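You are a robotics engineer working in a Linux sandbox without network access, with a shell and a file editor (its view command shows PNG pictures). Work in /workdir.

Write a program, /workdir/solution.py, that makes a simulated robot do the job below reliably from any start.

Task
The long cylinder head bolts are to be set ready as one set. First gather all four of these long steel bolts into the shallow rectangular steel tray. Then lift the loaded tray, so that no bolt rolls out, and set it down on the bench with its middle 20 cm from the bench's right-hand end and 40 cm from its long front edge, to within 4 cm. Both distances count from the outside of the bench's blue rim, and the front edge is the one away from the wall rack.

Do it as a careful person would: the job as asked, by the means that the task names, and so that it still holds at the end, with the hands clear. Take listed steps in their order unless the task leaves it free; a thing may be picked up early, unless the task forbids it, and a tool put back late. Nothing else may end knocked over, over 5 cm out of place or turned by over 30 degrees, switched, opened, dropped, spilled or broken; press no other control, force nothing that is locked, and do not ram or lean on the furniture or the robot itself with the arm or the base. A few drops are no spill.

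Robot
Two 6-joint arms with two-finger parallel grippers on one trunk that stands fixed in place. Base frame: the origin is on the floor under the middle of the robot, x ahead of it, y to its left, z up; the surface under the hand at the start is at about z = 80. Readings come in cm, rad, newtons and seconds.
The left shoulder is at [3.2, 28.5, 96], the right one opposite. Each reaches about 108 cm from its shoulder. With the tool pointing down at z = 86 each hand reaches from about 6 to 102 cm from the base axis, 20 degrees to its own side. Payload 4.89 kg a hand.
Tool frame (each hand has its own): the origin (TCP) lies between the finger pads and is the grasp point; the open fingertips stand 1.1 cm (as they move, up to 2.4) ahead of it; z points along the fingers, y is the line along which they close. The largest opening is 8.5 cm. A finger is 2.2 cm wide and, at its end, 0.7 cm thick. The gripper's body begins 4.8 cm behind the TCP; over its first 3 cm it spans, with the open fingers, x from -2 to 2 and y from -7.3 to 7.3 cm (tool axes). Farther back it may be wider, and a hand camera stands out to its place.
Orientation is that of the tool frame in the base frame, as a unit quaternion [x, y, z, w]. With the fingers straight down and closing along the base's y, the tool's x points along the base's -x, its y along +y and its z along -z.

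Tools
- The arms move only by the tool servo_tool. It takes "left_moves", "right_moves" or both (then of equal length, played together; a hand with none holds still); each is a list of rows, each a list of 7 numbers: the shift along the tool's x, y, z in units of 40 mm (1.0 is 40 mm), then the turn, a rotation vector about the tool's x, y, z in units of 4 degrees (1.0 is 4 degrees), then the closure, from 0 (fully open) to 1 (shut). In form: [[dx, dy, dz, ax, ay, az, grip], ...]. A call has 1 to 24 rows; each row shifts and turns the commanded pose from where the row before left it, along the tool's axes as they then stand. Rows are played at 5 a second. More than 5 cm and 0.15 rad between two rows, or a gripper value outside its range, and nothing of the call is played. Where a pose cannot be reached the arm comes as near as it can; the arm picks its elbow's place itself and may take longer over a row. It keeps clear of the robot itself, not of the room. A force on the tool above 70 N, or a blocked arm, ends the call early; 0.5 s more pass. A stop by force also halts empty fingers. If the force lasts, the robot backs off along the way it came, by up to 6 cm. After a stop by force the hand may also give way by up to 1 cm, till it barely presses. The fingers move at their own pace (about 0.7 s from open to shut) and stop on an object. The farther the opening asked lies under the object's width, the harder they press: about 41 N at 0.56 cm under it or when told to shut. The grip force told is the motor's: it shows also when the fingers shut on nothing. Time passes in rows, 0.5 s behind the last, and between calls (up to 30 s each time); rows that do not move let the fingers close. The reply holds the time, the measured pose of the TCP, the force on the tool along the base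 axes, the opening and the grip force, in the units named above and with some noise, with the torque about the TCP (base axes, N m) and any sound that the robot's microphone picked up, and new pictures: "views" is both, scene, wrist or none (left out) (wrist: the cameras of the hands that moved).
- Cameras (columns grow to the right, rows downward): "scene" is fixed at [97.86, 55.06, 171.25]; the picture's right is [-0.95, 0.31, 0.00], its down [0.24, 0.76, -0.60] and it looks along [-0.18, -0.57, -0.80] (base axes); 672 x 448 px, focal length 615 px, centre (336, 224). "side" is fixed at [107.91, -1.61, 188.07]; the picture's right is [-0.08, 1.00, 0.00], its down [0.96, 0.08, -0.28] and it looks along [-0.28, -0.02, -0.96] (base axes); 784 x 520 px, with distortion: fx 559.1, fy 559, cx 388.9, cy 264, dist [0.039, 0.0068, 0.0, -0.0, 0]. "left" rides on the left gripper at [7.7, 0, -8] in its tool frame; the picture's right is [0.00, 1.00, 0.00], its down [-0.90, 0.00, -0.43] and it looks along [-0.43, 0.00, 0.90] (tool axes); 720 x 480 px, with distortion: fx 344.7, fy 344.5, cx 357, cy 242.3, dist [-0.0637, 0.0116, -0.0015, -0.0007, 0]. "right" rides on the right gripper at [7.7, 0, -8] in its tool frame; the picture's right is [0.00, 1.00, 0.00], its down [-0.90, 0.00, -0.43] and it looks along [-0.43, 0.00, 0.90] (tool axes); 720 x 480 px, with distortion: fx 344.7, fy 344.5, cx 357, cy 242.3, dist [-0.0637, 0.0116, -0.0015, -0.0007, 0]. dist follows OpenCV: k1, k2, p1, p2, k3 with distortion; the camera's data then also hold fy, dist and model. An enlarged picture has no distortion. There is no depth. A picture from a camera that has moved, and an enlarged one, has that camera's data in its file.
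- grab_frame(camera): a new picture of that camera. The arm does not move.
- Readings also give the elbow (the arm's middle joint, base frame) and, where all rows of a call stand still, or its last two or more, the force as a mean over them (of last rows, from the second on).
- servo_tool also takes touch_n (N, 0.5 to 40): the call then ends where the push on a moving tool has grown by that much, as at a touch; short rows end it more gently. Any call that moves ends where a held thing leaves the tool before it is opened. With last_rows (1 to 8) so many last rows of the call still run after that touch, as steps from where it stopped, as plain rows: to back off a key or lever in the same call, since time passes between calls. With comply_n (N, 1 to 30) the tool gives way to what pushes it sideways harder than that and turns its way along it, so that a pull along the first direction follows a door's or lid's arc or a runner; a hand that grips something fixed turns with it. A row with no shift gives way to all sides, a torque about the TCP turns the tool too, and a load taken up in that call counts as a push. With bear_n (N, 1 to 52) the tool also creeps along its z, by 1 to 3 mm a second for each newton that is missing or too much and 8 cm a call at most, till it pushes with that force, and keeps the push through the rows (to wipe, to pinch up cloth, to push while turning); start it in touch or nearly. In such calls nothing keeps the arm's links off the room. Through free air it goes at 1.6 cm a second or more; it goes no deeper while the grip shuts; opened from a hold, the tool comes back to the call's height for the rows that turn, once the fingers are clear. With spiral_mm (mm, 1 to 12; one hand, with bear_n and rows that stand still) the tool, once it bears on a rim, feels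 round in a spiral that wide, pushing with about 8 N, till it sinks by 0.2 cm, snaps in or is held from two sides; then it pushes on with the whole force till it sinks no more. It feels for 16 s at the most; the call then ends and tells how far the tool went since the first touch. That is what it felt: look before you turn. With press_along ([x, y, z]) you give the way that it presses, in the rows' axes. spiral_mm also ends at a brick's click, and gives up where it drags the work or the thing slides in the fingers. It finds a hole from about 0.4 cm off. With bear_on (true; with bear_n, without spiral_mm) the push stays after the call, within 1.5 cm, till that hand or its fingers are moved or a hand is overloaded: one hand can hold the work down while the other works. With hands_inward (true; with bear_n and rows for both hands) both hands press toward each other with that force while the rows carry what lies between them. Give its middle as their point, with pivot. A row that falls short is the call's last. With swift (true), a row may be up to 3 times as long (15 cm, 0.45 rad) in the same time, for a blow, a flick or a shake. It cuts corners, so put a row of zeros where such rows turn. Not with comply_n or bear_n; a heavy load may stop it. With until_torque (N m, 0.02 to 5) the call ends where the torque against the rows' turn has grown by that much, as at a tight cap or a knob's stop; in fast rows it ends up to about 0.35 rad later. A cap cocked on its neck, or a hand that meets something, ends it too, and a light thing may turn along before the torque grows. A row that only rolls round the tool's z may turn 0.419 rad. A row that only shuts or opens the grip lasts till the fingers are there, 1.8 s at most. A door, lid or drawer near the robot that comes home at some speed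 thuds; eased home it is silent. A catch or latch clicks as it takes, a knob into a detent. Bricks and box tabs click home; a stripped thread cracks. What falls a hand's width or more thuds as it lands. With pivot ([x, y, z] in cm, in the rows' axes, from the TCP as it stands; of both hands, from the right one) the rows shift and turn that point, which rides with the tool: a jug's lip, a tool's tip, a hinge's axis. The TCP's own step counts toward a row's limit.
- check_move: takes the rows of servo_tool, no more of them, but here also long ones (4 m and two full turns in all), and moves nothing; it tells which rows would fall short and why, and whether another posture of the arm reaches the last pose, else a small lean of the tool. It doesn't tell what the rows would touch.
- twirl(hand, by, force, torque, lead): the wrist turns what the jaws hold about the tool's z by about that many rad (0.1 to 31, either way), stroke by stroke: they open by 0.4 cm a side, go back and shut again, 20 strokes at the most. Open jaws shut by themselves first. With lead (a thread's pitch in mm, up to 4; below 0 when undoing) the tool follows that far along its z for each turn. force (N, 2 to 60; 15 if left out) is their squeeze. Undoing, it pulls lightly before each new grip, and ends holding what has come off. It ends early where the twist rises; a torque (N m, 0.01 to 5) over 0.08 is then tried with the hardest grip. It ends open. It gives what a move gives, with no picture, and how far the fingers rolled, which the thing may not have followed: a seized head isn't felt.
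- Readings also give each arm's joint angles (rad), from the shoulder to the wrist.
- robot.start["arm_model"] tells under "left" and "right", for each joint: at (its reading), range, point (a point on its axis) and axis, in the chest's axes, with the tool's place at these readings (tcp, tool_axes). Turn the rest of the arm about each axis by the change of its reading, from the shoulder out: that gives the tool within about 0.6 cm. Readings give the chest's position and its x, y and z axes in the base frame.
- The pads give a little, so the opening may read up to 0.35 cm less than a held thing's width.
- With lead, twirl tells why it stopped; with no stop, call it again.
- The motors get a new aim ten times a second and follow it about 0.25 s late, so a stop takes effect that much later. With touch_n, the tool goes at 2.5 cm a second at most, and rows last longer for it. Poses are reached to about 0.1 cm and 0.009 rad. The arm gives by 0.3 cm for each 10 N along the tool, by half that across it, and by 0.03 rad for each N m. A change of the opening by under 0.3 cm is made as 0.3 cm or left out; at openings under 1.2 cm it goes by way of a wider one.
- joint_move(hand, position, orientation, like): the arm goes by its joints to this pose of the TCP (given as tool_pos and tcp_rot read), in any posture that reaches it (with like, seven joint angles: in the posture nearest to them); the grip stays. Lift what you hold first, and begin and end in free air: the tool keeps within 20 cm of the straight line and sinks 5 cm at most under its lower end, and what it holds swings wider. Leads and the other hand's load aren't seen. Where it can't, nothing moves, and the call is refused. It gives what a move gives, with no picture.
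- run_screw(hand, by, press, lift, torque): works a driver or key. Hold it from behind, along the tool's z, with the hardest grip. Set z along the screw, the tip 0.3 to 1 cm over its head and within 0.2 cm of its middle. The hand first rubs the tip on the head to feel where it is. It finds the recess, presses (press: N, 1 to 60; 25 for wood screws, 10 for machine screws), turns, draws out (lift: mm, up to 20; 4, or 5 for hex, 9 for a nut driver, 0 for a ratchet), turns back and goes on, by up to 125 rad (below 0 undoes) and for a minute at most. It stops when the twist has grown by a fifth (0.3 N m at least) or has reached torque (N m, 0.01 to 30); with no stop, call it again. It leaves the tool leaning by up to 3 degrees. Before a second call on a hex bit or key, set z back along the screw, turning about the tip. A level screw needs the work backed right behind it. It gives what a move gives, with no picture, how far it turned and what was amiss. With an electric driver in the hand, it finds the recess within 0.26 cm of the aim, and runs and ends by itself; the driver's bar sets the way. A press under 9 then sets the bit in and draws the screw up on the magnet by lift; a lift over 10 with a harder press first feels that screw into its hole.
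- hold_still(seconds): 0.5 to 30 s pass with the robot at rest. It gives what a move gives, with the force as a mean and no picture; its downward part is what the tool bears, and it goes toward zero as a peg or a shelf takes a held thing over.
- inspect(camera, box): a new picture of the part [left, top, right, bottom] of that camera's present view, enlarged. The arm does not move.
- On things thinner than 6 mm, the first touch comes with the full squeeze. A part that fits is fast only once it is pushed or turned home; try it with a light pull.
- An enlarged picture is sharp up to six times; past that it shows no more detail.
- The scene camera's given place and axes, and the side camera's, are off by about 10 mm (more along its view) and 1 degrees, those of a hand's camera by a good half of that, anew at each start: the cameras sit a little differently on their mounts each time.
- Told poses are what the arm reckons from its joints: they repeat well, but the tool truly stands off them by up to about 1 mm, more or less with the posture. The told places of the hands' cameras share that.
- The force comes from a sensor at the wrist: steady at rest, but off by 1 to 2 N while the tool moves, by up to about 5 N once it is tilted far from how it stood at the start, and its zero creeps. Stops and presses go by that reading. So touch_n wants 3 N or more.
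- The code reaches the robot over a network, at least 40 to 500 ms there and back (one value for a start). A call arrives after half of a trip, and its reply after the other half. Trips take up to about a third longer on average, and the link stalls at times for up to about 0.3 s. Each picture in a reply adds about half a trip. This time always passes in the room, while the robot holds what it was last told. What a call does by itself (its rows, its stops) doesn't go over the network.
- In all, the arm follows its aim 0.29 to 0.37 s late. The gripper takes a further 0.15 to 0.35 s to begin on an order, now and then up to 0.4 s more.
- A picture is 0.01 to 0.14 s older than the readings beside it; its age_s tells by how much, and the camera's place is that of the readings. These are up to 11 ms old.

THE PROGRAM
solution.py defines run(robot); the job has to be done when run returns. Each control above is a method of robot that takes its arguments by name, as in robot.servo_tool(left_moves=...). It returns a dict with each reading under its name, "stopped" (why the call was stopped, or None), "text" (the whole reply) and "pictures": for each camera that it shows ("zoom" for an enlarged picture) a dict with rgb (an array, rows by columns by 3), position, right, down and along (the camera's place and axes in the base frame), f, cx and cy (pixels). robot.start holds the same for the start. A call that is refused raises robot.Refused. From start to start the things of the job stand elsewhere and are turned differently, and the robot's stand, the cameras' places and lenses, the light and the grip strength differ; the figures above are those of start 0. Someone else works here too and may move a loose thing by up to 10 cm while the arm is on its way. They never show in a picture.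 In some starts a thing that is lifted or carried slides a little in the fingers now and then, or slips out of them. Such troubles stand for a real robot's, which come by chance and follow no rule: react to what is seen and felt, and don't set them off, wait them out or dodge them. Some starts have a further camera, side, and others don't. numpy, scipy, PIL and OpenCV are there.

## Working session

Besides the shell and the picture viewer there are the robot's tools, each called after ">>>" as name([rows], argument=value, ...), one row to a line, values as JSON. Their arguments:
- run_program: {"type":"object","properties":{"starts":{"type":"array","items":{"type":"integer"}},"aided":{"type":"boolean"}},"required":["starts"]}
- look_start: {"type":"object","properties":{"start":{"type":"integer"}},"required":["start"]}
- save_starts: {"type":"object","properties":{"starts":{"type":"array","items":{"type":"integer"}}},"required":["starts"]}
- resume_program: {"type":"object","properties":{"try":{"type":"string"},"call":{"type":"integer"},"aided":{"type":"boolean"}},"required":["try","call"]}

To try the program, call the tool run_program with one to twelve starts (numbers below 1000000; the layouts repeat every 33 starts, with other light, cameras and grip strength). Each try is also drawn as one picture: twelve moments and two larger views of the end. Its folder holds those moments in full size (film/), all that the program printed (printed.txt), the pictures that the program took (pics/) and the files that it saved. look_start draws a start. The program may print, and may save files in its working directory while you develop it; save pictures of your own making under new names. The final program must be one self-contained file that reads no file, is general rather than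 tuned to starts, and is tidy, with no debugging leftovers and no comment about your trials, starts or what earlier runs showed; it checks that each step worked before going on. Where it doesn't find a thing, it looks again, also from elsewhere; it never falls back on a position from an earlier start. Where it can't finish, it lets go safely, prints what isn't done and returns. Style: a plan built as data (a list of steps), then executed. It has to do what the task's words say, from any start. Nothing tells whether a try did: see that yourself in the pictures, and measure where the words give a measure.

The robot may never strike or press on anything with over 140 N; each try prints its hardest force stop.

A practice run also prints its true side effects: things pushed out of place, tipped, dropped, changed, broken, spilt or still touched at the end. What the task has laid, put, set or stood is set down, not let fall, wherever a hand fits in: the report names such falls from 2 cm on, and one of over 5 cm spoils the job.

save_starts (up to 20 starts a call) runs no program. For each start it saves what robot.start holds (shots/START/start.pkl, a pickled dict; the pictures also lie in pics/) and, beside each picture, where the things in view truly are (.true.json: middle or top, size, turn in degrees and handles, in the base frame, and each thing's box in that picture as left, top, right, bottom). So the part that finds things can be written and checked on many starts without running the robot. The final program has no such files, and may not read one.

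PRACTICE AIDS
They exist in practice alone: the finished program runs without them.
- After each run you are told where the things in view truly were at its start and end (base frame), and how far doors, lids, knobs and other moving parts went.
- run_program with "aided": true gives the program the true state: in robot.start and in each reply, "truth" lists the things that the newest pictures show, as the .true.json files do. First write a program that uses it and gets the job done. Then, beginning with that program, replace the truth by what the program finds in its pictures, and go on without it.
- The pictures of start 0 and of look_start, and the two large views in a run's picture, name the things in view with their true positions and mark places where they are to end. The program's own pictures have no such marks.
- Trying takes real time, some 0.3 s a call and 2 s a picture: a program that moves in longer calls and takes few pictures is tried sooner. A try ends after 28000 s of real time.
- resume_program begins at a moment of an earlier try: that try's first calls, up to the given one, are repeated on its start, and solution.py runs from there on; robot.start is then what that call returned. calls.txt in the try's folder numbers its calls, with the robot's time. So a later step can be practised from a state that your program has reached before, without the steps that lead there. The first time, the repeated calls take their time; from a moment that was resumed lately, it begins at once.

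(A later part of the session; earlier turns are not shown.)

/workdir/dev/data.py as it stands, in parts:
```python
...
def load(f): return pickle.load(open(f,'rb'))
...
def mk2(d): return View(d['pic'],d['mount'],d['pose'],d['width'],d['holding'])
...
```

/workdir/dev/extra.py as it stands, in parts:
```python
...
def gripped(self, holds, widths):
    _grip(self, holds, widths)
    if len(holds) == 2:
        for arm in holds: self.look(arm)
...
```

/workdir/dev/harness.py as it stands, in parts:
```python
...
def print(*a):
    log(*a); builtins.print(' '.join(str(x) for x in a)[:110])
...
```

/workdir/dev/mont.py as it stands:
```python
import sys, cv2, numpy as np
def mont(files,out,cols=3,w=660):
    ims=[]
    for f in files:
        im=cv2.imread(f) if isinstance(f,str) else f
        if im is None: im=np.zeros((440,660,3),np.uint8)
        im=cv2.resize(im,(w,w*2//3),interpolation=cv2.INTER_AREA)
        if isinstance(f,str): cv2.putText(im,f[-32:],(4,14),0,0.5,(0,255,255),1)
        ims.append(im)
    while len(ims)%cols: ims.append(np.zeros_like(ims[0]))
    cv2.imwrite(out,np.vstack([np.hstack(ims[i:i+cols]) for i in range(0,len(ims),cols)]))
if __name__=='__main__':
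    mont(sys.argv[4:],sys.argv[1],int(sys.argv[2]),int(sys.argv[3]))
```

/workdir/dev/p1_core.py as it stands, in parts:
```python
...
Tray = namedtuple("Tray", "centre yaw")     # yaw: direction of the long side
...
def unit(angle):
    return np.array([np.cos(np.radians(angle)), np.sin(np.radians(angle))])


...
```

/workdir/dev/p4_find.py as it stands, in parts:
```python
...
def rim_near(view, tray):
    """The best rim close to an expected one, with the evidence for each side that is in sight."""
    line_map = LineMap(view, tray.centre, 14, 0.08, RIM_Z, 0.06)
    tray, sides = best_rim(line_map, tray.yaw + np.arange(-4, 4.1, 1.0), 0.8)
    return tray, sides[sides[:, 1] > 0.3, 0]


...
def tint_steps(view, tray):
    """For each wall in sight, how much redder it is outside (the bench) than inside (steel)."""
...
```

>>> run_program(starts=[23,24,25,26,27,28,29,30,31,32,41,46])

```text
start 23: the program ran to its end; ended at 195 s after 94 calls; force stops 0; side effects: none; picture: runs/016_start23/film.png
truly, at the start (base frame, cm): cylinder head bolt middle [78.5, 9.0, 80.7], turned -90.0 degrees; cam cap tray top [96.0, 4.0, 80.3], turned -90.0 degrees; cylinder head bolt middle [78.5, -1.0, 80.7], turned -90.0 degrees; cylinder head bolt middle [78.5, -11.0, 80.7], turned -90.0 degrees; cylinder head bolt middle [78.5, -21.0, 80.7], turned -90.0 degrees; cam cap tray middle [96.0, 4.0, 81.1], turned -90.0 degrees; far end of the workbench top [90.0, -6.0, 80.0], turned -90.0 degrees
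truly, at the end (base frame, cm): cylinder head bolt middle [98.1, -21.8, 81.2], turned -179.0 degrees; cam cap tray top [94.0, -22.1, 80.3], turned -90.0 degrees; cylinder head bolt middle [95.6, -21.8, 81.2], turned -180.0 degrees; cylinder head bolt middle [92.8, -21.8, 81.1], turned -180.0 degrees; cylinder head bolt middle [90.0, -21.6, 81.1], turned -180.0 degrees; cam cap tray middle [94.0, -22.1, 81.1], turned -90.0 degrees; far end of the workbench top [90.0, -6.0, 80.0], turned -90.0 degrees; socket middle [115.0, -31.0, 81.4], turned -90.0 degrees
Done: the loaded tray stands 0.2 cm from its place.

start 24: the program ran to its end; ended at 234 s after 106 calls; force stops 0; side effects: none; picture: runs/016_start24/film.png
truly, at the start (base frame, cm): cylinder head bolt middle [73.5, 9.0, 80.7], turned -90.0 degrees; cam cap tray top [91.0, 4.0, 80.3], turned -90.0 degrees; cylinder head bolt middle [73.5, -1.0, 80.7], turned -90.0 degrees; cylinder head bolt middle [73.5, -11.0, 80.7], turned -90.0 degrees; cylinder head bolt middle [73.5, -21.0, 80.7], turned -90.0 degrees; cam cap tray middle [91.0, 4.0, 81.1], turned -90.0 degrees; far end of the workbench top [85.0, -6.0, 80.0], turned -90.0 degrees
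truly, at the end (base frame, cm): cylinder head bolt middle [93.1, -22.2, 81.1], turned 0.0 degrees; cam cap tray top [88.9, -22.0, 80.3], turned -90.0 degrees; cylinder head bolt middle [90.6, -22.2, 81.1], turned 0.0 degrees; cylinder head bolt middle [87.9, -21.8, 81.1], turned -179.0 degrees; cylinder head bolt middle [85.1, -21.8, 81.2], turned 178.0 degrees; cam cap tray middle [88.9, -22.0, 81.1], turned -90.0 degrees; far end of the workbench top [85.0, -6.0, 80.0], turned -90.0 degrees; socket middle [110.0, -31.0, 81.4], turned -90.0 degrees
Setback in 'lay bolt 4 in the tray': stopped in row 6 (left hand): the held thing left the tool; the commanded
Done: the loaded tray stands 0.2 cm from its place.

start 25: the program ran to its end; ended at 199 s after 92 calls; force stops 0; side effects: none; picture: runs/016_start25/film.png
truly, at the start (base frame, cm): cylinder head bolt middle [68.5, 14.0, 80.7], turned -90.0 degrees; cam cap tray top [86.0, 9.0, 80.3], turned -90.0 degrees; cylinder head bolt middle [68.5, 4.0, 80.7], turned -90.0 degrees; cylinder head bolt middle [68.5, -6.0, 80.7], turned -90.0 degrees; cylinder head bolt middle [68.5, -16.0, 80.7], turned -90.0 degrees; cam cap tray middle [86.0, 9.0, 81.1], turned -90.0 degrees; far end of the workbench top [80.0, -1.0, 80.0], turned -90.0 degrees
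truly, at the end (base frame, cm): cylinder head bolt middle [88.1, -17.1, 81.1], turned 0.0 degrees; cam cap tray top [84.1, -16.8, 80.3], turned -90.0 degrees; cylinder head bolt middle [85.4, -16.7, 81.1], turned -180.0 degrees; cylinder head bolt middle [82.6, -16.8, 81.1], turned -180.0 degrees; cylinder head bolt middle [79.8, -16.9, 81.1], turned -180.0 degrees; cam cap tray middle [84.1, -16.8, 81.1], turned -90.0 degrees; far end of the workbench top [80.0, -1.0, 80.0], turned -90.0 degrees; socket middle [105.0, -26.0, 81.4], turned -90.0 degrees
Done: the loaded tray stands 0.2 cm from its place.

start 26: the program ran to its end; ended at 199 s after 92 calls; force stops 0; side effects: none; picture: runs/016_start26/film.png
truly, at the start (base frame, cm): cylinder head bolt middle [73.5, 14.0, 80.7], turned -90.0 degrees; cam cap tray top [91.0, 9.0, 80.3], turned -90.0 degrees; cylinder head bolt middle [73.5, 4.0, 80.7], turned -90.0 degrees; cylinder head bolt middle [73.5, -6.0, 80.7], turned -90.0 degrees; cylinder head bolt middle [73.5, -16.0, 80.7], turned -90.0 degrees; cam cap tray middle [91.0, 9.0, 81.1], turned -90.0 degrees; far end of the workbench top [85.0, -1.0, 80.0], turned -90.0 degrees
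truly, at the end (base frame, cm): cylinder head bolt middle [93.1, -16.9, 81.1], turned 180.0 degrees; cam cap tray top [88.9, -17.1, 80.3], turned -90.0 degrees; cylinder head bolt middle [90.1, -16.9, 81.1], turned -180.0 degrees; cylinder head bolt middle [87.5, -17.0, 81.1], turned -180.0 degrees; cylinder head bolt middle [84.8, -17.0, 81.1], turned -180.0 degrees; cam cap tray middle [88.9, -17.1, 81.1], turned -90.0 degrees; far end of the workbench top [85.0, -1.0, 80.0], turned -90.0 degrees; socket middle [110.0, -26.0, 81.4], turned -90.0 degrees
Done: the loaded tray stands 0.2 cm from its place.

start 27: the program ran to its end; ended at 199 s after 93 calls; force stops 0; side effects: none; picture: runs/016_start27/film.png
truly, at the start (base frame, cm): cylinder head bolt middle [73.5, 9.0, 80.7], turned -90.0 degrees; cam cap tray top [91.0, 4.0, 80.3], turned -90.0 degrees; cylinder head bolt middle [73.5, -1.0, 80.7], turned -90.0 degrees; cylinder head bolt middle [73.5, -11.0, 80.7], turned -90.0 degrees; cylinder head bolt middle [73.5, -21.0, 80.7], turned -90.0 degrees; cam cap tray middle [91.0, 4.0, 81.1], turned -90.0 degrees; far end of the workbench top [85.0, -6.0, 80.0], turned -90.0 degrees
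truly, at the end (base frame, cm): cylinder head bolt middle [93.3, -22.5, 81.1], turned 0.0 degrees; cam cap tray top [89.1, -22.2, 80.3], turned -90.0 degrees; cylinder head bolt middle [90.3, -22.1, 81.1], turned -179.0 degrees; cylinder head bolt middle [87.6, -22.2, 81.1], turned -180.0 degrees; cylinder head bolt middle [84.7, -22.0, 81.1], turned -179.0 degrees; cam cap tray middle [89.1, -22.2, 81.1], turned -90.0 degrees; far end of the workbench top [85.0, -6.0, 80.0], turned -90.0 degrees; socket middle [110.0, -31.0, 81.4], turned -90.0 degrees
Done: the loaded tray stands 0.2 cm from its place.

start 28: the program ran to its end; ended at 194 s after 92 calls; force stops 0; side effects: none; picture: runs/016_start28/film.png
truly, at the start (base frame, cm): cylinder head bolt middle [68.5, 14.0, 80.7], turned -90.0 degrees; cam cap tray top [86.0, 9.0, 80.3], turned -90.0 degrees; cylinder head bolt middle [68.5, 4.0, 80.7], turned -90.0 degrees; cylinder head bolt middle [68.5, -6.0, 80.7], turned -90.0 degrees; cylinder head bolt middle [68.5, -16.0, 80.7], turned -90.0 degrees; cam cap tray middle [86.0, 9.0, 81.1], turned -90.0 degrees; far end of the workbench top [80.0, -1.0, 80.0], turned -90.0 degrees
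truly, at the end (base frame, cm): cylinder head bolt middle [88.1, -16.9, 81.1], turned 0.0 degrees; cam cap tray top [84.1, -16.8, 80.3], turned -90.0 degrees; cylinder head bolt middle [85.5, -16.6, 81.1], turned -180.0 degrees; cylinder head bolt middle [82.6, -16.8, 81.1], turned -180.0 degrees; cylinder head bolt middle [79.7, -16.7, 81.1], turned -180.0 degrees; cam cap tray middle [84.1, -16.8, 81.1], turned -90.0 degrees; far end of the workbench top [80.0, -1.0, 80.0], turned -90.0 degrees; socket middle [105.0, -26.0, 81.4], turned -90.0 degrees
Done: the loaded tray stands 0.2 cm from its place.

start 29: the program ran to its end; ended at 187 s after 92 calls; force stops 0; side effects: none; picture: runs/016_start29/film.png
truly, at the start (base frame, cm): cylinder head bolt middle [73.5, 14.0, 80.7], turned -90.0 degrees; cam cap tray top [91.0, 9.0, 80.3], turned -90.0 degrees; cylinder head bolt middle [73.5, 4.0, 80.7], turned -90.0 degrees; cylinder head bolt middle [73.5, -6.0, 80.7], turned -90.0 degrees; cylinder head bolt middle [73.5, -16.0, 80.7], turned -90.0 degrees; cam cap tray middle [91.0, 9.0, 81.1], turned -90.0 degrees; far end of the workbench top [85.0, -1.0, 80.0], turned -90.0 degrees
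truly, at the end (base frame, cm): cylinder head bolt middle [93.3, -16.7, 81.1], turned -180.0 degrees; cam cap tray top [88.9, -16.8, 80.3], turned -90.0 degrees; cylinder head bolt middle [90.5, -17.2, 81.1], turned 0.0 degrees; cylinder head bolt middle [87.8, -16.7, 81.1], turned -180.0 degrees; cylinder head bolt middle [84.9, -16.7, 81.1], turned -180.0 degrees; cam cap tray middle [88.9, -16.8, 81.1], turned -90.0 degrees; far end of the workbench top [85.0, -1.0, 80.0], turned -90.0 degrees; socket middle [110.0, -26.0, 81.4], turned -90.0 degrees
Done: the loaded tray stands 0.0 cm from its place.

start 30: the program ran to its end; ended at 196 s after 92 calls; force stops 0; side effects: none; picture: runs/016_start30/film.png
truly, at the start (base frame, cm): cylinder head bolt middle [73.5, 14.0, 80.7], turned -90.0 degrees; cam cap tray top [91.0, 9.0, 80.3], turned -90.0 degrees; cylinder head bolt middle [73.5, 4.0, 80.7], turned -90.0 degrees; cylinder head bolt middle [73.5, -6.0, 80.7], turned -90.0 degrees; cylinder head bolt middle [73.5, -16.0, 80.7], turned -90.0 degrees; cam cap tray middle [91.0, 9.0, 81.1], turned -90.0 degrees; far end of the workbench top [85.0, -1.0, 80.0], turned -90.0 degrees
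truly, at the end (base frame, cm): cylinder head bolt middle [93.3, -16.7, 81.1], turned -180.0 degrees; cam cap tray top [89.0, -16.8, 80.3], turned -90.0 degrees; cylinder head bolt middle [90.5, -17.2, 81.1], turned 0.0 degrees; cylinder head bolt middle [87.9, -16.7, 81.1], turned -180.0 degrees; cylinder head bolt middle [85.2, -16.8, 81.1], turned 180.0 degrees; cam cap tray middle [89.0, -16.8, 81.1], turned -90.0 degrees; far end of the workbench top [85.0, -1.0, 80.0], turned -90.0 degrees; socket middle [110.0, -26.0, 81.4], turned -90.0 degrees
Done: the loaded tray stands 0.2 cm from its place.

start 31: the program ran to its end; ended at 197 s after 92 calls; force stops 0; side effects: none; picture: runs/016_start31/film.png
truly, at the start (base frame, cm): cylinder head bolt middle [73.5, 14.0, 80.7], turned -90.0 degrees; cam cap tray top [91.0, 9.0, 80.3], turned -90.0 degrees; cylinder head bolt middle [73.5, 4.0, 80.7], turned -90.0 degrees; cylinder head bolt middle [73.5, -6.0, 80.7], turned -90.0 degrees; cylinder head bolt middle [73.5, -16.0, 80.7], turned -90.0 degrees; cam cap tray middle [91.0, 9.0, 81.1], turned -90.0 degrees; far end of the workbench top [85.0, -1.0, 80.0], turned -90.0 degrees
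truly, at the end (base frame, cm): cylinder head bolt middle [93.4, -16.8, 81.1], turned -180.0 degrees; cam cap tray top [89.0, -17.0, 80.3], turned -90.0 degrees; cylinder head bolt middle [90.7, -17.0, 81.1], turned 0.0 degrees; cylinder head bolt middle [88.0, -16.7, 81.1], turned -180.0 degrees; cylinder head bolt middle [85.4, -16.8, 81.1], turned -180.0 degrees; cam cap tray middle [89.0, -17.0, 81.1], turned -90.0 degrees; far end of the workbench top [85.0, -1.0, 80.0], turned -90.0 degrees; socket middle [110.0, -26.0, 81.4], turned -90.0 degrees
Done: the loaded tray stands 0.1 cm from its place.

start 32: the program ran to its end; ended at 191 s after 92 calls; force stops 0; side effects: none; picture: runs/016_start32/film.png
truly, at the start (base frame, cm): cylinder head bolt middle [73.5, 14.0, 80.7], turned -90.0 degrees; cam cap tray top [91.0, 9.0, 80.3], turned -90.0 degrees; cylinder head bolt middle [73.5, 4.0, 80.7], turned -90.0 degrees; cylinder head bolt middle [73.5, -6.0, 80.7], turned -90.0 degrees; cylinder head bolt middle [73.5, -16.0, 80.7], turned -90.0 degrees; cam cap tray middle [91.0, 9.0, 81.1], turned -90.0 degrees; far end of the workbench top [85.0, -1.0, 80.0], turned -90.0 degrees
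truly, at the end (base frame, cm): cylinder head bolt middle [93.2, -16.4, 81.1], turned -180.0 degrees; cam cap tray top [88.8, -16.7, 80.3], turned -90.0 degrees; cylinder head bolt middle [90.7, -16.5, 81.1], turned 180.0 degrees; cylinder head bolt middle [87.9, -16.6, 81.1], turned -179.0 degrees; cylinder head bolt middle [85.2, -16.6, 81.1], turned -180.0 degrees; cam cap tray middle [88.8, -16.7, 81.1], turned -90.0 degrees; far end of the workbench top [85.0, -1.0, 80.0], turned -90.0 degrees; socket middle [110.0, -26.0, 81.4], turned -90.0 degrees
Done: the loaded tray stands 0.1 cm from its place.

start 41: the program ran to its end; ended at 242 s after 105 calls; force stops 0; side effects: none; picture: runs/016_start41/film.png
truly, at the start (base frame, cm): cylinder head bolt middle [78.5, 9.0, 80.7], turned -90.0 degrees; cam cap tray top [97.3, 2.7, 80.3], turned -86.0 degrees; cylinder head bolt middle [78.5, -1.0, 80.7], turned -90.0 degrees; cylinder head bolt middle [78.5, -11.0, 80.7], turned -90.0 degrees; cylinder head bolt middle [78.5, -21.0, 80.7], turned -90.0 degrees; cam cap tray middle [97.3, 2.7, 81.1], turned -86.0 degrees; far end of the workbench top [90.0, -6.0, 80.0], turned -90.0 degrees
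truly, at the end (base frame, cm): cylinder head bolt middle [99.9, -21.8, 81.2], turned -2.0 degrees; cam cap tray top [94.0, -22.1, 80.3], turned -86.0 degrees; cylinder head bolt middle [97.3, -21.9, 81.1], turned 4.0 degrees; cylinder head bolt middle [94.9, -21.9, 81.1], turned -176.0 degrees; cylinder head bolt middle [92.4, -22.0, 81.1], turned -176.0 degrees; cam cap tray middle [94.0, -22.1, 81.1], turned -86.0 degrees; far end of the workbench top [90.0, -6.0, 80.0], turned -90.0 degrees; socket middle [115.0, -31.0, 81.4], turned -90.0 degrees
Setback in 'lay bolt 1 in the tray': stopped in row 10 (left hand): the held thing left the tool; the commande
Done: the loaded tray stands 0.1 cm from its place.

start 46: the program ran to its end; ended at 195 s after 94 calls; force stops 0; side effects: none; picture: runs/016_start46/film.png
truly, at the start (base frame, cm): cylinder head bolt middle [78.5, 9.0, 80.7], turned -90.0 degrees; cam cap tray top [96.6, 3.1, 80.3], turned 84.0 degrees; cylinder head bolt middle [78.5, -1.0, 80.7], turned -90.0 degrees; cylinder head bolt middle [78.5, -11.0, 80.7], turned -90.0 degrees; cylinder head bolt middle [78.5, -21.0, 80.7], turned -90.0 degrees; cam cap tray middle [96.6, 3.1, 81.1], turned 84.0 degrees; far end of the workbench top [90.0, -6.0, 80.0], turned -90.0 degrees
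truly, at the end (base frame, cm): cylinder head bolt middle [98.3, -22.8, 81.1], turned -6.0 degrees; cam cap tray top [94.1, -21.9, 80.3], turned 84.0 degrees; cylinder head bolt middle [96.3, -22.3, 81.2], turned -6.0 degrees; cylinder head bolt middle [93.7, -21.7, 81.1], turned 173.0 degrees; cylinder head bolt middle [91.0, -21.6, 81.1], turned 173.0 degrees; cam cap tray middle [94.1, -21.9, 81.1], turned 84.0 degrees; far end of the workbench top [90.0, -6.0, 80.0], turned -90.0 degrees; socket middle [115.0, -31.0, 81.4], turned -90.0 degrees
Done: the loaded tray stands 0.2 cm from its place.
```

```bash
cd /workdir/dev; cat > t27.py <<'E'
from data import *
from multiprocessing import Pool
cv2.setNumThreads(1)
def one(f):
    d=load(f); d['holding']=d['holding'] and 'confirm' in f; v=mk2(d); t=Tray(*d['tray']); rng=np.random.default_rng(len(f))
    def ev(t):
        e=rim_near(v,t)[1]; s=list(tint_steps(v,t)); return len(e),e.min(initial=1),len(s),min(s,default=1)
    along=d['pose'][3]
    return f[14:],d['arm'],round(d['pose'][4]),ev(t),[ev(Tray(t.centre+k*unit(along),t.yaw)) for k in (-5,-3,3,5)]
fs=sorted(glob.glob('/workdir/runs/016_*/v*gripped.pkl'))
with Pool(2) as p: R=p.map(one,fs)
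for r in R: print(r[0][4:12],r[1][0],r[2],np.round(r[3],2),''.join('N' if e[1]<.25 else '-' for e in r[4]),''.join('T' if e[3]<.03 else '-' for e in r[4]))
E
python3 t27.py
```

```text
start23/ l 35 [ 2.   -0.01  2.   -0.03] NNNN TTT-
start23/ r 20 [1.   0.77 1.   0.14] ---- T-TT
start24/ l -25 [2.   0.85 2.   0.16] -N-- -TTT
start24/ r 5 [1.   0.84 2.   0.09] ---- TTTT
start25/ l 5 [1.   0.84 2.   0.09] ---- T-TT
start25/ r 0 [1.   0.86 2.   0.09] ---- --TT
start26/ l 20 [1.   0.86 1.   0.08] ---- TTTT
start26/ r 10 [1.   0.79 1.   0.08] ---- TTTT
start27/ l -25 [2.   0.85 2.   0.16] -N-- -TTT
start27/ r 5 [2.   0.77 2.   0.08] ---- T-TT
start28/ l 5 [1.   0.85 2.   0.07] ---- --TT
start28/ r 0 [1.   0.87 1.   0.15] ---- --TT
start29/ l 20 [1.   0.8  3.   0.08] ---- TTTT
start29/ r 10 [1.   0.82 1.   0.09] ---- TTTT
start30/ l 20 [1.   0.51 2.   0.09] ---- TTTT
start30/ r 10 [1.   0.81 1.   0.09] ---- T-TT
start31/ l 20 [1.   0.79 1.   0.1 ] -N-- TTTT
start31/ r 10 [1.   0.81 2.   0.08] ---- T-TT
start32/ l 15 [1.   0.71 2.   0.09] ---- T-TT
start32/ r 10 [1.   0.82 2.   0.09] ---- T-TT
start41/ l -40 [2.   0.84 2.   0.17] NN-- TTTT
start41/ r 20 [0.   1.   1.   0.07] ---- TTTT
start46/ l 35 [ 1.    0.83  1.   -0.01] NN-N TTTT
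start46/ r 20 [3.   0.62 3.   0.09] ---- TTTT
```

```bash
cd /workdir/dev; ls; cat build.sh; wc -l p*.py; cat p1_core.py
```

```text
bak
boltfeat.pkl
boltres.pkl
build.sh
data.py
exp_common.py
extra.py
harness.py
inject.py
inject2.py
inject3.py
inject4.py
job_truth.py
layouts.pkl
lib0.py
m1.png
m2.png
m_scene.png
m_side.png
mont.py
mounts.pkl
p1_core.py
p2_plan.py
p3_view.py
p4_find.py
p5_job.py
show.py
summ.py
t1.py
t10.py
t11.py
t12.py
t13.py
t14.py
t15.py
t16.py
t17.py
t18.py
t19.py
t2.py
t20.py
t21.py
t22.py
t23.py
t24.py
t25.pkl
t25.py
t26.py
t27.py
t3.py
t4.py
t5.py
t6.py
t7.py
t8.py
t9.py
#!/bin/bash
cd /workdir/dev
cat p1_core.py p2_plan.py p3_view.py p4_find.py p5_job.py "$@" > ../solution.py
python3 -c "import ast;ast.parse(open('../solution.py').read())"; wc -l ../solution.py
  254 p1_core.py
  227 p2_plan.py
  159 p3_view.py
  212 p4_find.py
  407 p5_job.py
 1259 total
"""Gather the four cylinder head bolts into the steel tray and carry it to its place.

The hand cameras find the bench's corner, the tray and the bolts. One hand at a time
lays the bolts side by side along the tray; then both hands take the tray by two
opposite walls and carry it level. Lengths are in cm and angles in degrees.
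"""
from collections import namedtuple
from functools import partial
from itertools import combinations, dropwhile, product

import cv2
import numpy as np
from scipy.optimize import least_squares
from scipy.spatial.transform import Rotation

# The job and its things
BENCH_Z = 80.0
FROM_END, FROM_FRONT = 20.0, 40.0
FREE_LENGTH = 76.0                      # farther from the bench's end, a low arm nears the engine
BOLT_COUNT = 4
BOLT_LENGTH = 13.1
BOLT_Z = BENCH_Z + 0.9                  # the height at which a lying bolt is seen
TRAY_HALF = np.array([10.0, 7.5])       # half the length and width of the rim
WALL_INSET = 0.25                       # from the rim's outside to the middle of the wall
RIM_Z = BENCH_Z + 2.2
FLOOR_Z = BENCH_Z + 0.3

# The hands
SIDE = {"left": 1, "right": -1}
FULL_OPENING = 8.5
PINCH = 1.85                            # the pinch point lies this far ahead of the TCP
TIP = 0.52                              # and the shut fingertips this far ahead of that
FINGER_HALF_WIDTH, FINGER_THICKNESS = 1.1, 0.7
CAMERA_IN_TOOL = np.array([7.7, 0.0, -8.0])
BOLT_LIFT = 3.3                         # a carried bolt's head just clears the rim
HOVER_Z = BENCH_Z + 8.0
TRAY_LIFT = 4.0

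Tray = namedtuple("Tray", "centre yaw")     # yaw: direction of the long side
Bolt = namedtuple("Bolt", "centre yaw")     # yaw: direction from the tip to the head


class Setback(Exception):
    """A step did not work out; it may be tried again after another look."""


# ---------------------------------------------------------------- geometry
# A pose is [x, y, z, yaw, pitch, roll] of the pinch point. At zero angles the fingers
# point down and the camera trails behind them. Yaw is the heading, pitch leans the
# fingertips toward the heading and roll leans them about it.

FINGERS_DOWN = np.diag([-1.0, 1.0, -1.0])


def unit(angle):
    return np.array([np.cos(np.radians(angle)), np.sin(np.radians(angle))])


def bearing(vector):
    return np.degrees(np.arctan2(vector[1], vector[0]))


def wrap(angle, period=360.0):
    return (angle + period / 2) % period - period / 2


def distance(a, b):
    return float(np.linalg.norm(np.subtract(a, b)))


def tool_axes(pose):
    yaw, pitch, roll = pose[3:]
    return Rotation.from_euler("ZXY", [yaw, roll, -pitch], degrees=True).as_matrix() @ FINGERS_DOWN


def tcp_of(pose):
    return pose[:3] - PINCH * tool_axes(pose)[:, 2]


def at_height(pose, z):
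    return np.array([pose[0], pose[1], z, *pose[3:]])


def raised(pose, rise):
    return at_height(pose, pose[2] + rise)


def pose_over(point, floor, angles, opening):
    """The pose over a point at which the fingers' lowest corner just clears the floor."""
    pose = np.array([*point, 0.0, *angles])
    dip = np.abs(tool_axes(pose)[2]) @ [FINGER_HALF_WIDTH, opening / 2 + FINGER_THICKNESS, TIP]
    return at_height(pose, floor + 0.2 + dip)


def bolt_points(bolt):
    return bolt.centre + np.outer(np.linspace(-0.5, 0.5, 27) * BOLT_LENGTH, unit(bolt.yaw))


def in_tray_axes(tray, points):
    return (points - tray.centre) @ np.array([unit(tray.yaw), unit(tray.yaw + 90)]).T


def outside_rim(tray, points):
    """How far each point lies outside the tray's rim (negative inside)."""
    over = np.abs(in_tray_axes(tray, points)) - TRAY_HALF
    return np.linalg.norm(np.maximum(over, 0), axis=-1) + np.minimum(over.max(axis=-1), 0)


def moved_along(point, tray, centre, turn):
    """Where a point of the tray ends when the tray is turned and taken to a new centre."""
    offset = point - tray.centre
    return centre + np.linalg.norm(offset) * unit(bearing(offset) + turn)


def lies_inside(tray, bolt):
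    return outside_rim(tray, bolt_points(bolt)).max() < 0


def leans_on_rim(tray, bolt):
    outside = outside_rim(tray, bolt_points(bolt))
    return outside.min() < 0 <= outside.max()


def gap_to_bolts(points, bolts):
    """The least distance from the points to the axis of any of the bolts."""
    gaps = [np.linalg.norm(points[:, None] - bolt_points(b), axis=-1).min() for b in bolts]
    return min(gaps, default=np.inf)


# ---------------------------------------------------------------- arms

class Arm:
    """One arm's reach and its commanded state."""

    def __init__(self, start, name):
        self.name = name
        model, chest = start["arm_model"][name], np.array(start["chest position"])
        points, axes = np.array(model["point"]) + chest, np.array(model["axis"])

        def in_plane(vector):
            return np.linalg.norm(vector - (vector @ axes[1]) * axes[1])

        wrist = points[6] + axes[6] * ((points[5] - points[6]) @ axes[6])
        self.base = points[0]
        self.span = in_plane(points[3] - points[1]) + in_plane(points[4] - points[3])
        self.wrist_link = in_plane(wrist - points[4])
        self.wrist_offset = (wrist - self.base) @ axes[1]
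        self.hand_length = distance(model["tcp"] + chest, wrist) + PINCH
        self.leftmost = np.inf
        self.pose = self.measured(start, 0.0)
        self.opening = FULL_OPENING

    def measured(self, reply, near_yaw):
        axes = Rotation.from_quat(reply[self.name + "_tcp_rot"]).as_matrix()
        yaw, roll, pitch = Rotation.from_matrix(axes @ FINGERS_DOWN).as_euler("ZXY", degrees=True)
        pinch = reply[self.name + "_tool_pos"] + PINCH * axes[:, 2]
        return np.array([*pinch, near_yaw + wrap(yaw - near_yaw), -pitch, roll])

    def posture(self, pose):
        """At a pose: the reach to spare, the last joint's angle and the place of the forearm's end."""
        x_axis, _, z_axis = tool_axes(pose).T
        wrist = pose[:3] - self.hand_length * z_axis - self.base
        swing = bearing(wrist) - np.degrees(np.arcsin(self.wrist_offset / np.hypot(*wrist[:2])))
        normal = np.array([*unit(swing + 90), 0.0])
        link = np.cross(z_axis, normal)
        link /= np.linalg.norm(link)
        stretch = wrist - self.wrist_link * link - self.wrist_offset * normal
        twist = bearing([-x_axis @ link, np.cross(link, x_axis) @ z_axis])
        return self.span - np.linalg.norm(stretch), pose[3] + wrap(twist - pose[3]), self.base + stretch

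    def reaches(self, *poses):
        for pose in poses:
            spare, twist, forearm = self.posture(pose)
            if spare < 1.0 or abs(twist) > 170 or (pose[2] < HOVER_Z + 5 and forearm[1] > self.leftmost):
                return False
        return True

    def drawn_in(self, pose):
        """The pose, moved level toward the shoulder if it is out of reach."""
        inward = -unit(bearing(pose[:3] - self.base))
        shortfall = max(0.0, 0.6 - self.posture(pose)[0])
        return pose + np.array([*(1.15 * shortfall * inward), 0, 0, 0, 0])

    def rows(self, poses):
        """The servo rows that lead from the commanded pose through the poses."""
        closure = float(np.clip(1 - self.opening / FULL_OPENING, 0, 1))
        rows, last = [], self.pose
        for pose in poses:
            back = tool_axes(last).T
            shift = back @ (tcp_of(pose) - tcp_of(last))
            turn = Rotation.from_matrix(back @ tool_axes(pose)).as_rotvec(degrees=True)
            rows.append([*(shift / 4).tolist(), *(turn / 4).tolist(), closure])
            last = pose
        return rows


class Body:
    """Moves the arms through the robot's servo tool."""

    MOST_ROWS = 24

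    def __init__(self, robot):
        self.robot = robot
        self.reply = robot.start
        self.arms = {name: Arm(robot.start, name) for name in SIDE}

    def width(self, arm):
        return self.reply[arm.name + "_gripper_width"]

    def move(self, targets, step=4.0, turn=6.0, eased=False, loaded=False, still=1, **options):
        """Move the arms together in straight lines; returns why they stopped, or None."""
        count = 1
        for arm, target in targets.items():
            change = target - arm.pose
            needed = max(np.linalg.norm(change[:3]) / step, np.linalg.norm(change[3:]) / turn)
            count = max(count, int(np.ceil(needed * (1.5 if eased else 1.0))))
        shares = np.arange(1, count + 1) / count
        if eased:
            shares = shares ** 2 * (3 - 2 * shares)
        shares = [*shares, *[1.0] * still]
        paths = {arm: [arm.drawn_in(arm.pose + share * (target - arm.pose)) for share in shares]
                 for arm, target in targets.items()}
        for first in range(0, len(shares), self.MOST_ROWS):
            parts = {arm: path[first:first + self.MOST_ROWS] for arm, path in paths.items()}
            moves = {arm.name + "_moves": arm.rows(part) for arm, part in parts.items()}
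            self.reply = self.robot.servo_tool(views="none", **moves, **options)
            for arm, part in parts.items():
                self.follow(arm, part, loaded)
            if self.reply["stopped"]:
                return self.reply["stopped"]
        return None

    def follow(self, arm, path, loaded):
        """Keep the idea of the commanded pose in step with the readings."""
        nearest = min(path, key=lambda p: distance(p, arm.measured(self.reply, p[3])))
        measured = arm.measured(self.reply, nearest[3])
        if self.reply["stopped"] or distance(measured[:3], path[-1][:3]) > 1.0:
            arm.pose = measured
        else:
            arm.pose = path[-1] + (0.0 if loaded else 0.3) * (measured - path[-1])

    def go(self, targets, **options):
        """A move that has to arrive."""
        stopped = self.move(targets, **options)
        if stopped:
            raise Setback(stopped)
        for arm, target in targets.items():
            if distance(arm.pose[:3], arm.drawn_in(target)[:3]) > 1.0:
                raise Setback(f"the {arm.name} arm fell short")

    def set_opening(self, arms, opening):
        for arm in arms:
            arm.opening = opening
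        self.move({arm: arm.pose for arm in arms}, loaded=True, still=3)
```

```bash
cd /workdir/dev; cat p5_job.py
```

```text
# ---------------------------------------------------------------- the job

# Poses of the left hand, mirrored for the right one, that show the bench from varied sides.
CALIBRATION_POSES = np.array([[64, 22, 104, 0, -15, 0], [70, 20, 102, -45, -15, 0], [80, 18, 100, -90, -15, 0],
                              [70, 16, 92, -135, -15, 0], [60, 16, 92, -45, 0, 0]], float)
# Where to look, one after the other: the hand, the point on the bench, the distance, the heading.
CORNER_LOOKOUTS = [("right", (60, -24), 40, 0), ("right", (56, -32), 44, 30), ("right", (54, -14), 46, 60)]
BENCH_LOOKOUTS = [("left", (77, 0), 43, 0), ("left", (92, 6), 40, -90), ("left", (74, 12), 36, -45),
                  ("right", (78, -16), 40, 0), ("right", (90, -10), 36, 80), ("left", (62, 0), 38, -90)]
WORK_RANGE = 112.0                      # what lies farther from the robot is not part of the job
GOAL_TOLERANCE = 2.0
BOLT_WIDTHS, WALL_WIDTHS = (0.65, 1.3), (0.12, 0.6)     # what the gripper reads on these


class Job:
    """What is known about the bench, and the actions and checks of the plan."""

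    def __init__(self, robot):
        self.robot, self.body = robot, Body(robot)
        self.arms = list(self.body.arms.values())
        self.mounts = {}
        self.goal = self.tray = self.doubted_tray = None
        self.bolts = []
        self.stowed = 0                 # bolts left in the tray, whether they show or not
        self.misses = 0                 # setbacks since the last good grip; they vary the next one
        self.nudges = 0
        self.surveyed = self.lifted = False
        self.grip_heights = {}

    # ---- hands

    def holds(self, arm):
        return arm.opening == 0 and self.body.width(arm) > 0.12

    def rise(self, arms):
        low = {arm: at_height(arm.pose, HOVER_Z) for arm in arms if arm.pose[2] < HOVER_Z - 1}
        if low:
            self.body.go(low, step=2.5)

    def park(self, arm):
        if distance(arm.pose[:3], park_pose(arm)[:3]) > 2:
            self.rise([arm])
            self.body.go({arm: park_pose(arm)})

    def bring(self, arm, pose, opening=FULL_OPENING):
        """Take an empty hand to a pose above the things, with the other hand out of its way."""
        self.rise([arm])
        self.park(next(other for other in self.arms if other is not arm))
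        arm.opening = opening
        self.body.go({arm: pose})

    def grip(self, holds, widths):
        """Lower the open hands, shut them and make sure that each has what it came for."""
        self.body.move(holds, step=1.5, touch_n=8)
        if any(arm.pose[2] > hold[2] + 0.35 for arm, hold in holds.items()):
            raise Setback("a finger met something on its way down")
        self.grip_heights = {arm: hold[2] for arm, hold in holds.items()}
        self.body.set_opening(holds, 0)
        if not all(widths[0] < self.body.width(arm) < widths[1] for arm in holds):
            raise Setback("the fingers missed")
        self.misses = 0

    def carry(self, targets, step):
        self.body.go(targets, step=step, eased=True, loaded=True)
        if not all(self.holds(arm) for arm in targets):
            raise Setback("the load slipped out")

    def lower(self, arms, touch):
        """Bring loaded hands down to where they gripped, or until the load rests on something."""
        high = {arm: at_height(arm.pose, self.grip_heights[arm] - 0.1) for arm in arms
                if self.holds(arm) and arm.pose[2] > self.grip_heights[arm] + 0.2}
        if high:
            self.body.move(high, step=1, touch_n=touch, loaded=True)

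    def let_go(self):
        """Set down whatever is held, open the fingers a little and draw them out upward."""
        shut = [arm for arm in self.arms if arm.opening == 0]
        if len(shut) > 1:
            self.lower(shut, touch=14)
        for arm in shut:
            self.lower([arm], touch=6)
        if shut:
            self.body.set_opening(shut, RELEASE_OPENING + max(0, self.body.width(shut[0]) - 1))
        self.rise(self.arms)

    # ---- looking

    def look(self, arm):
        picture = self.robot.grab_frame(camera=arm.name)["pictures"][arm.name]
        return View(picture, self.mounts.get(arm, np.zeros(6)), arm.pose, self.body.width(arm), self.holds(arm))

    def look_at(self, name, point, reach, yaw):
        arm = self.body.arms[name]
        self.bring(arm, viewing_pose(arm, np.array(point, float), reach, yaw))
        return self.look(arm)

    def note_tray(self, tray):
        """Take over the tray's new place; the bolts in it have moved with it."""
        if self.tray:
            turn = wrap(tray.yaw - self.tray.yaw, 180)
            self.bolts = [Bolt(moved_along(bolt.centre, self.tray, tray.centre, turn), bolt.yaw + turn)
                          if outside_rim(self.tray, bolt.centre) < 0 else bolt for bolt in self.bolts]
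        self.tray = tray

    def note_bolts(self, view, around, reach, least_score=CLEAR_SCORE):
        """Take over what a view shows round a point, and keep what it cannot show."""
        corner = self.goal - [FROM_FRONT, FROM_END]
        found = [bolt for bolt in find_bolts(view, around, reach, self.tray, least_score)
                 if np.all(bolt.centre > corner + 1) and np.linalg.norm(bolt.centre) < WORK_RANGE]
        kept = [bolt for bolt in self.bolts
                if (distance(bolt.centre, around) > reach - 1 or not view.shows(bolt))
                and all(overlap(bolt, other) < 0.5 for other in found)]
        self.bolts = found + kept

    def inspect_tray(self, arm, yaw):
        """Look straight into the tray for its exact place and the bolts in and beside it."""
        view = self.look_at(arm.name, self.tray.centre, 34, yaw)
        tray = find_tray(view, self.tray.centre, 12)
        if tray is None:
            raise Setback("the tray is not where it was")
        self.note_tray(tray)
        self.note_bolts(view, tray.centre, 13)

    def look_closely(self, arm, bolt):
        """Take over, and return, a bolt's exact place as the hand above it sees it."""
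        seen = find_bolts(self.look(arm), bolt.centre, 4.5, self.tray, FAINT_SCORE)
        better = next((other for other in seen if overlap(other, bolt) > 0.5), None)
        if better is None:
            raise Setback("a bolt is not where it was")
        if leans_on_rim(self.tray, bolt):       # its raised end makes it look longer than it is
            way = unit(better.yaw)
            better = Bolt(better.centre + (bolt.centre - better.centre) @ way * way, better.yaw)
        self.bolts = [better if other is bolt else other for other in self.bolts]
        return better

    def confirm_tray(self, arm):
        """Make sure that the tray is still there. A doubt that a survey has settled is not raised twice."""
        if self.doubted_tray and distance(self.doubted_tray.centre, self.tray.centre) < 0.5:
            return
        if tray_gone(self.look(arm), self.tray, over_tray=self.holds(arm)):
            self.doubted_tray = self.tray
            raise Setback("the tray has been moved")

    def is_loaded(self, bolt):
        """Whether a bolt is in the tray. An end that still seems to reach the rim after nudges lies below it."""
        return outside_rim(self.tray, bolt_points(bolt)).max() < np.clip(0.6 * (self.nudges - 1), 0, 1.2)

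    def loaded(self):
        return list(filter(self.is_loaded, self.bolts))

    def loose(self):
        """The bolts that are not yet in the tray: any on its rim first, then from the left."""
        if len(self.loaded()) >= BOLT_COUNT:
            return []
        loose = [bolt for bolt in self.bolts if not self.is_loaded(bolt)]
        return sorted(loose, key=lambda bolt: (not leans_on_rim(self.tray, bolt), -bolt.centre[1]))

    def pick_for(self, bolt):
        others = [other for other in self.bolts if other is not bolt]
        return plan_pick(self.arms, bolt, self.tray, others, self.misses)

    def useful_slide(self):
        """The slide that helps a tray which stands too far off or too close to a bolt, or None."""
        loose = self.loose()
        if (self.tray_at_goal() and not loose) or workable(self.arms, self.tray, loose, self.goal):
            return None
        return plan_slide(self.arms, self.tray, self.bolts, self.goal)

    def askew(self):
        """The bolts that lie crosswise in the tray or end at its rim, and can be taken up."""
        def slant(bolt):
            return abs(wrap(bolt.yaw - self.tray.yaw, 180))

        askew = [bolt for bolt in sorted(self.loaded(), key=slant, reverse=True)
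                 if slant(bolt) > 15 or outside_rim(self.tray, bolt_points(bolt)).max() > -0.5]
        return [bolt for bolt in askew if (pick := self.pick_for(bolt)) and pick.room > 0]

    # ---- checks

    def cameras_calibrated(self):
        return len(self.mounts) == len(self.arms)

    def goal_known(self):
        return self.goal is not None

    def things_known(self):
        return self.surveyed

    def tray_well_placed(self):
        return self.useful_slide() is None

    def bolts_straight(self):
        return self.lifted or not self.askew()

    def tray_holds(self, count):
        return len(self.loose()) <= BOLT_COUNT - count

    def tray_at_goal(self):
        return self.lifted and distance(self.tray.centre, self.goal) < GOAL_TOLERANCE

    def hands_clear(self):
        return all(arm.opening > 0 and arm.pose[2] > HOVER_Z + 5 for arm in self.arms)

    # ---- actions

    def calibrate_cameras(self, attempt):
        views = {arm: [] for arm in self.arms if arm not in self.mounts}
        for pose in CALIBRATION_POSES + attempt * np.array([-3, 1, -1, 0, 0, 0]):
            self.body.go({arm: pose * [1, SIDE[arm.name], 1, SIDE[arm.name], 1, 1] for arm in self.arms})
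            for arm in views:
                views[arm].append(self.look(arm))
        for arm in views:
            mount = calibrate(views[arm])
            if mount is not None:
                self.mounts[arm] = mount

    def measure_goal(self, attempt):
        self.goal = find_goal(self.look_at(*CORNER_LOOKOUTS[attempt]))
        if self.goal is not None:
            self.body.arms["left"].leftmost = self.goal[1] - FROM_END + FREE_LENGTH

    def survey(self, attempt):
        """Look over the bench from one place after another until all the things are found."""
        self.tray, self.bolts, views = None, [], []
        for name, point, reach, yaw in BENCH_LOOKOUTS:
            view = self.look_at(name, point, reach - 3 * attempt, yaw - 10 * attempt * SIDE[name])
            views.append((view, np.array(point, float)))
            tray = self.tray or find_tray(view, np.array(point, float), 30)
            if tray is None:
                continue
            self.note_tray(tray)
            while views:
                self.note_bolts(*views.pop(0), 30, CLEAR_SCORE - 0.07 * attempt)
            if len(self.bolts) >= BOLT_COUNT:
                break
        if self.tray is None:
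            raise Setback("the tray is nowhere to be seen")
        self.stowed = max(self.stowed, len(self.loaded()))
        if self.stowed or len(self.bolts) != BOLT_COUNT:
            arm = self.body.arms["left" if self.tray.centre[1] > -5 else "right"]
            self.inspect_tray(arm, -60 * SIDE[arm.name])
        if len(self.loose()) + max(self.stowed, len(self.loaded())) < BOLT_COUNT:
            raise Setback("a bolt is nowhere to be seen")
        self.surveyed = True

    def slide_tray(self, attempt):
        arm, hold, spot = self.useful_slide()
        self.bring(arm, at_height(hold, HOVER_Z), WALL_OPENING)
        self.grip({arm: hold}, WALL_WIDTHS)
        self.carry({arm: carried(hold, self.tray, spot, 0)}, step=1)
        self.let_go()
        self.surveyed = False

    def take_up(self, bolt):
        """Look at a bolt from close by, then grip and lift it; returns the pick."""
        pick = self.pick_for(bolt)
        for _ in range(3):
            self.bring(pick.arm, at_height(pick.pose, HOVER_Z))
            bolt = self.look_closely(pick.arm, bolt)
            first, pick = pick, self.pick_for(bolt)
            if pick is None:
                raise Setback("a bolt lies out of reach")
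            if pick.arm is first.arm and abs(pick.pose[3] - first.pose[3]) < 20:
                break
        else:
            raise Setback("no grasp of a bolt was found")
        pick.arm.opening = pick.opening
        self.body.go({pick.arm: at_height(pick.pose, HOVER_Z)}, still=2)
        self.grip({pick.arm: pick.pose}, BOLT_WIDTHS)
        self.bolts = [other for other in self.bolts if other is not bolt]
        self.stowed, self.lifted = BOLT_COUNT - 1 - len(self.loose()), False
        self.carry({pick.arm: raised(pick.pose, BOLT_LIFT)}, step=1.2)
        return pick

    def lay_down(self, pick):
        """Lay the held bolt in the next free lane; if that is blocked, take it back."""
        arm = pick.arm
        laying = plan_laying(pick, self.tray, free_lane(arm, self.tray, self.bolts))
        over = at_height(laying, laying[2] + BOLT_LIFT - 0.3)
        try:
            self.carry({arm: over - [*(4 * unit(laying[3])), 0, 0, 0, 0]}, step=3)
            self.confirm_tray(arm)
            self.carry({arm: over}, step=2)
            self.body.move({arm: laying}, step=1, touch_n=6)
            if self.holds(arm) and arm.pose[2] > laying[2] + 1.4:
                raise Setback("the bolt met something above the tray's floor")
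        except Setback:
            if self.holds(arm):
                self.carry({arm: at_height(arm.pose, over[2])}, step=1.2)
                self.carry({arm: raised(pick.pose, BOLT_LIFT)}, step=3)
            raise
        finally:
            self.stowed += int(outside_rim(self.tray, arm.pose[:2]) < 0)
        self.body.set_opening([arm], RELEASE_OPENING)

    def load(self, bolt):
        pick = self.take_up(bolt)
        self.lay_down(pick)
        self.inspect_tray(pick.arm, pick.arm.pose[3])
        self.surveyed = len(self.bolts) == BOLT_COUNT

    def straighten_bolt(self, attempt):
        self.load(self.askew()[0])

    def nudge(self, arm, first, last):
        self.bring(arm, at_height(first, HOVER_Z), opening=0)
        self.body.go({arm: first}, step=1.5, touch_n=6)
        self.body.move({arm: last}, step=0.5, touch_n=8)
        self.misses, self.nudges = 0, self.nudges + 1
        self.inspect_tray(arm, last[3])

    def load_bolt(self, attempt):
        """Load the next bolt within reach. One that leans on the rim and cannot be gripped is nudged off it."""
        loose = self.loose()
        first = self.misses // 4 % len(loose)
        for bolt in loose[first:] + loose[:first]:
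            pick, nudge = self.pick_for(bolt), plan_nudge(self.arms, self.tray, bolt)
            if nudge and (pick is None or self.misses > 2):
                return self.nudge(*nudge)
            if pick:
                return self.load(bolt)
        raise Setback("a bolt lies out of reach")

    def carry_tray(self, attempt):
        """Take the tray by two opposite walls, lift it level and set it down at the goal."""
        ways = sorted(carries(self.arms, self.tray, self.loaded(), self.goal), key=lambda way: way[0])
        if not ways:
            raise Setback("the tray stands out of reach")
        _, holds, turn = ways[self.misses // 2 % len(ways)]
        self.rise(self.arms)
        for arm in sorted(self.arms, key=lambda arm: distance(arm.pose[:2], self.tray.centre)):
            arm.opening = WALL_OPENING
            self.body.go({arm: raised(holds[arm], 5)})
        self.confirm_tray(self.arms[0])
        self.grip(holds, WALL_WIDTHS)
        self.carry({arm: raised(hold, TRAY_LIFT) for arm, hold in holds.items()}, step=1)
        self.lifted = True
        self.carry({arm: raised(carried(hold, self.tray, self.goal, turn), TRAY_LIFT)
                    for arm, hold in holds.items()}, step=3)
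        self.let_go()
        self.note_tray(Tray(self.goal, self.tray.yaw + turn))
        self.inspect_tray(self.body.arms["right"], 0)
        self.surveyed = len(self.loaded()) == BOLT_COUNT

    def clear_hands(self, attempt):
        self.let_go()
        for arm in self.arms:
            self.park(arm)

    def recover(self):
        """After a setback: leave everything lying safely, to be looked for afresh."""
        self.surveyed = False
        self.misses += 1
        try:
            self.let_go()
        except (Setback, self.robot.Refused) as trouble:
            print(f"While letting go: {trouble}")


Step = namedtuple("Step", "name is_done action tries optional", defaults=[False])


def make_plan(job):
    return [
        Step("calibrate the hand cameras", job.cameras_calibrated, job.calibrate_cameras, 3),
        Step("measure the goal from the bench's rim", job.goal_known, job.measure_goal, len(CORNER_LOOKOUTS)),
        Step("find the tray and the bolts", job.things_known, job.survey, 3),
        Step("make room to work at the tray", job.tray_well_placed, job.slide_tray, 4, optional=True),
        Step("straighten the bolts in the tray", job.bolts_straight, job.straighten_bolt, 4, optional=True),
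        *(Step(f"lay bolt {count} in the tray", partial(job.tray_holds, count), job.load_bolt, 15)
          for count in range(1, BOLT_COUNT + 1)),
        Step("carry the tray to its place", job.tray_at_goal, job.carry_tray, 20),
        Step("clear the hands", job.hands_clear, job.clear_hands, 2),
    ]


def execute(plan, job):
    """Keep working on the first step whose check fails; returns the steps left undone."""
    attempts = dict.fromkeys(plan, 0)
    while True:
        for step in plan:
            if step.is_done():
                attempts[step] = 0
            elif attempts[step] < step.tries:
                break
            elif not step.optional:
                return plan[plan.index(step):]
        else:
            return []
        try:
            step.action(attempts[step])
        except (Setback, job.robot.Refused) as trouble:
            print(f"Setback in '{step.name}': {trouble}")
            job.recover()
        attempts[step] += 1


def run(robot):
    job = Job(robot)
    undone = execute(make_plan(job), job)
    if undone:
        job.recover()
        print("Not done: " + "; ".join(step.name for step in undone if not step.optional))
    else:
        print(f"Done: the loaded tray stands {distance(job.tray.centre, job.goal):.1f} cm from its place.")
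```

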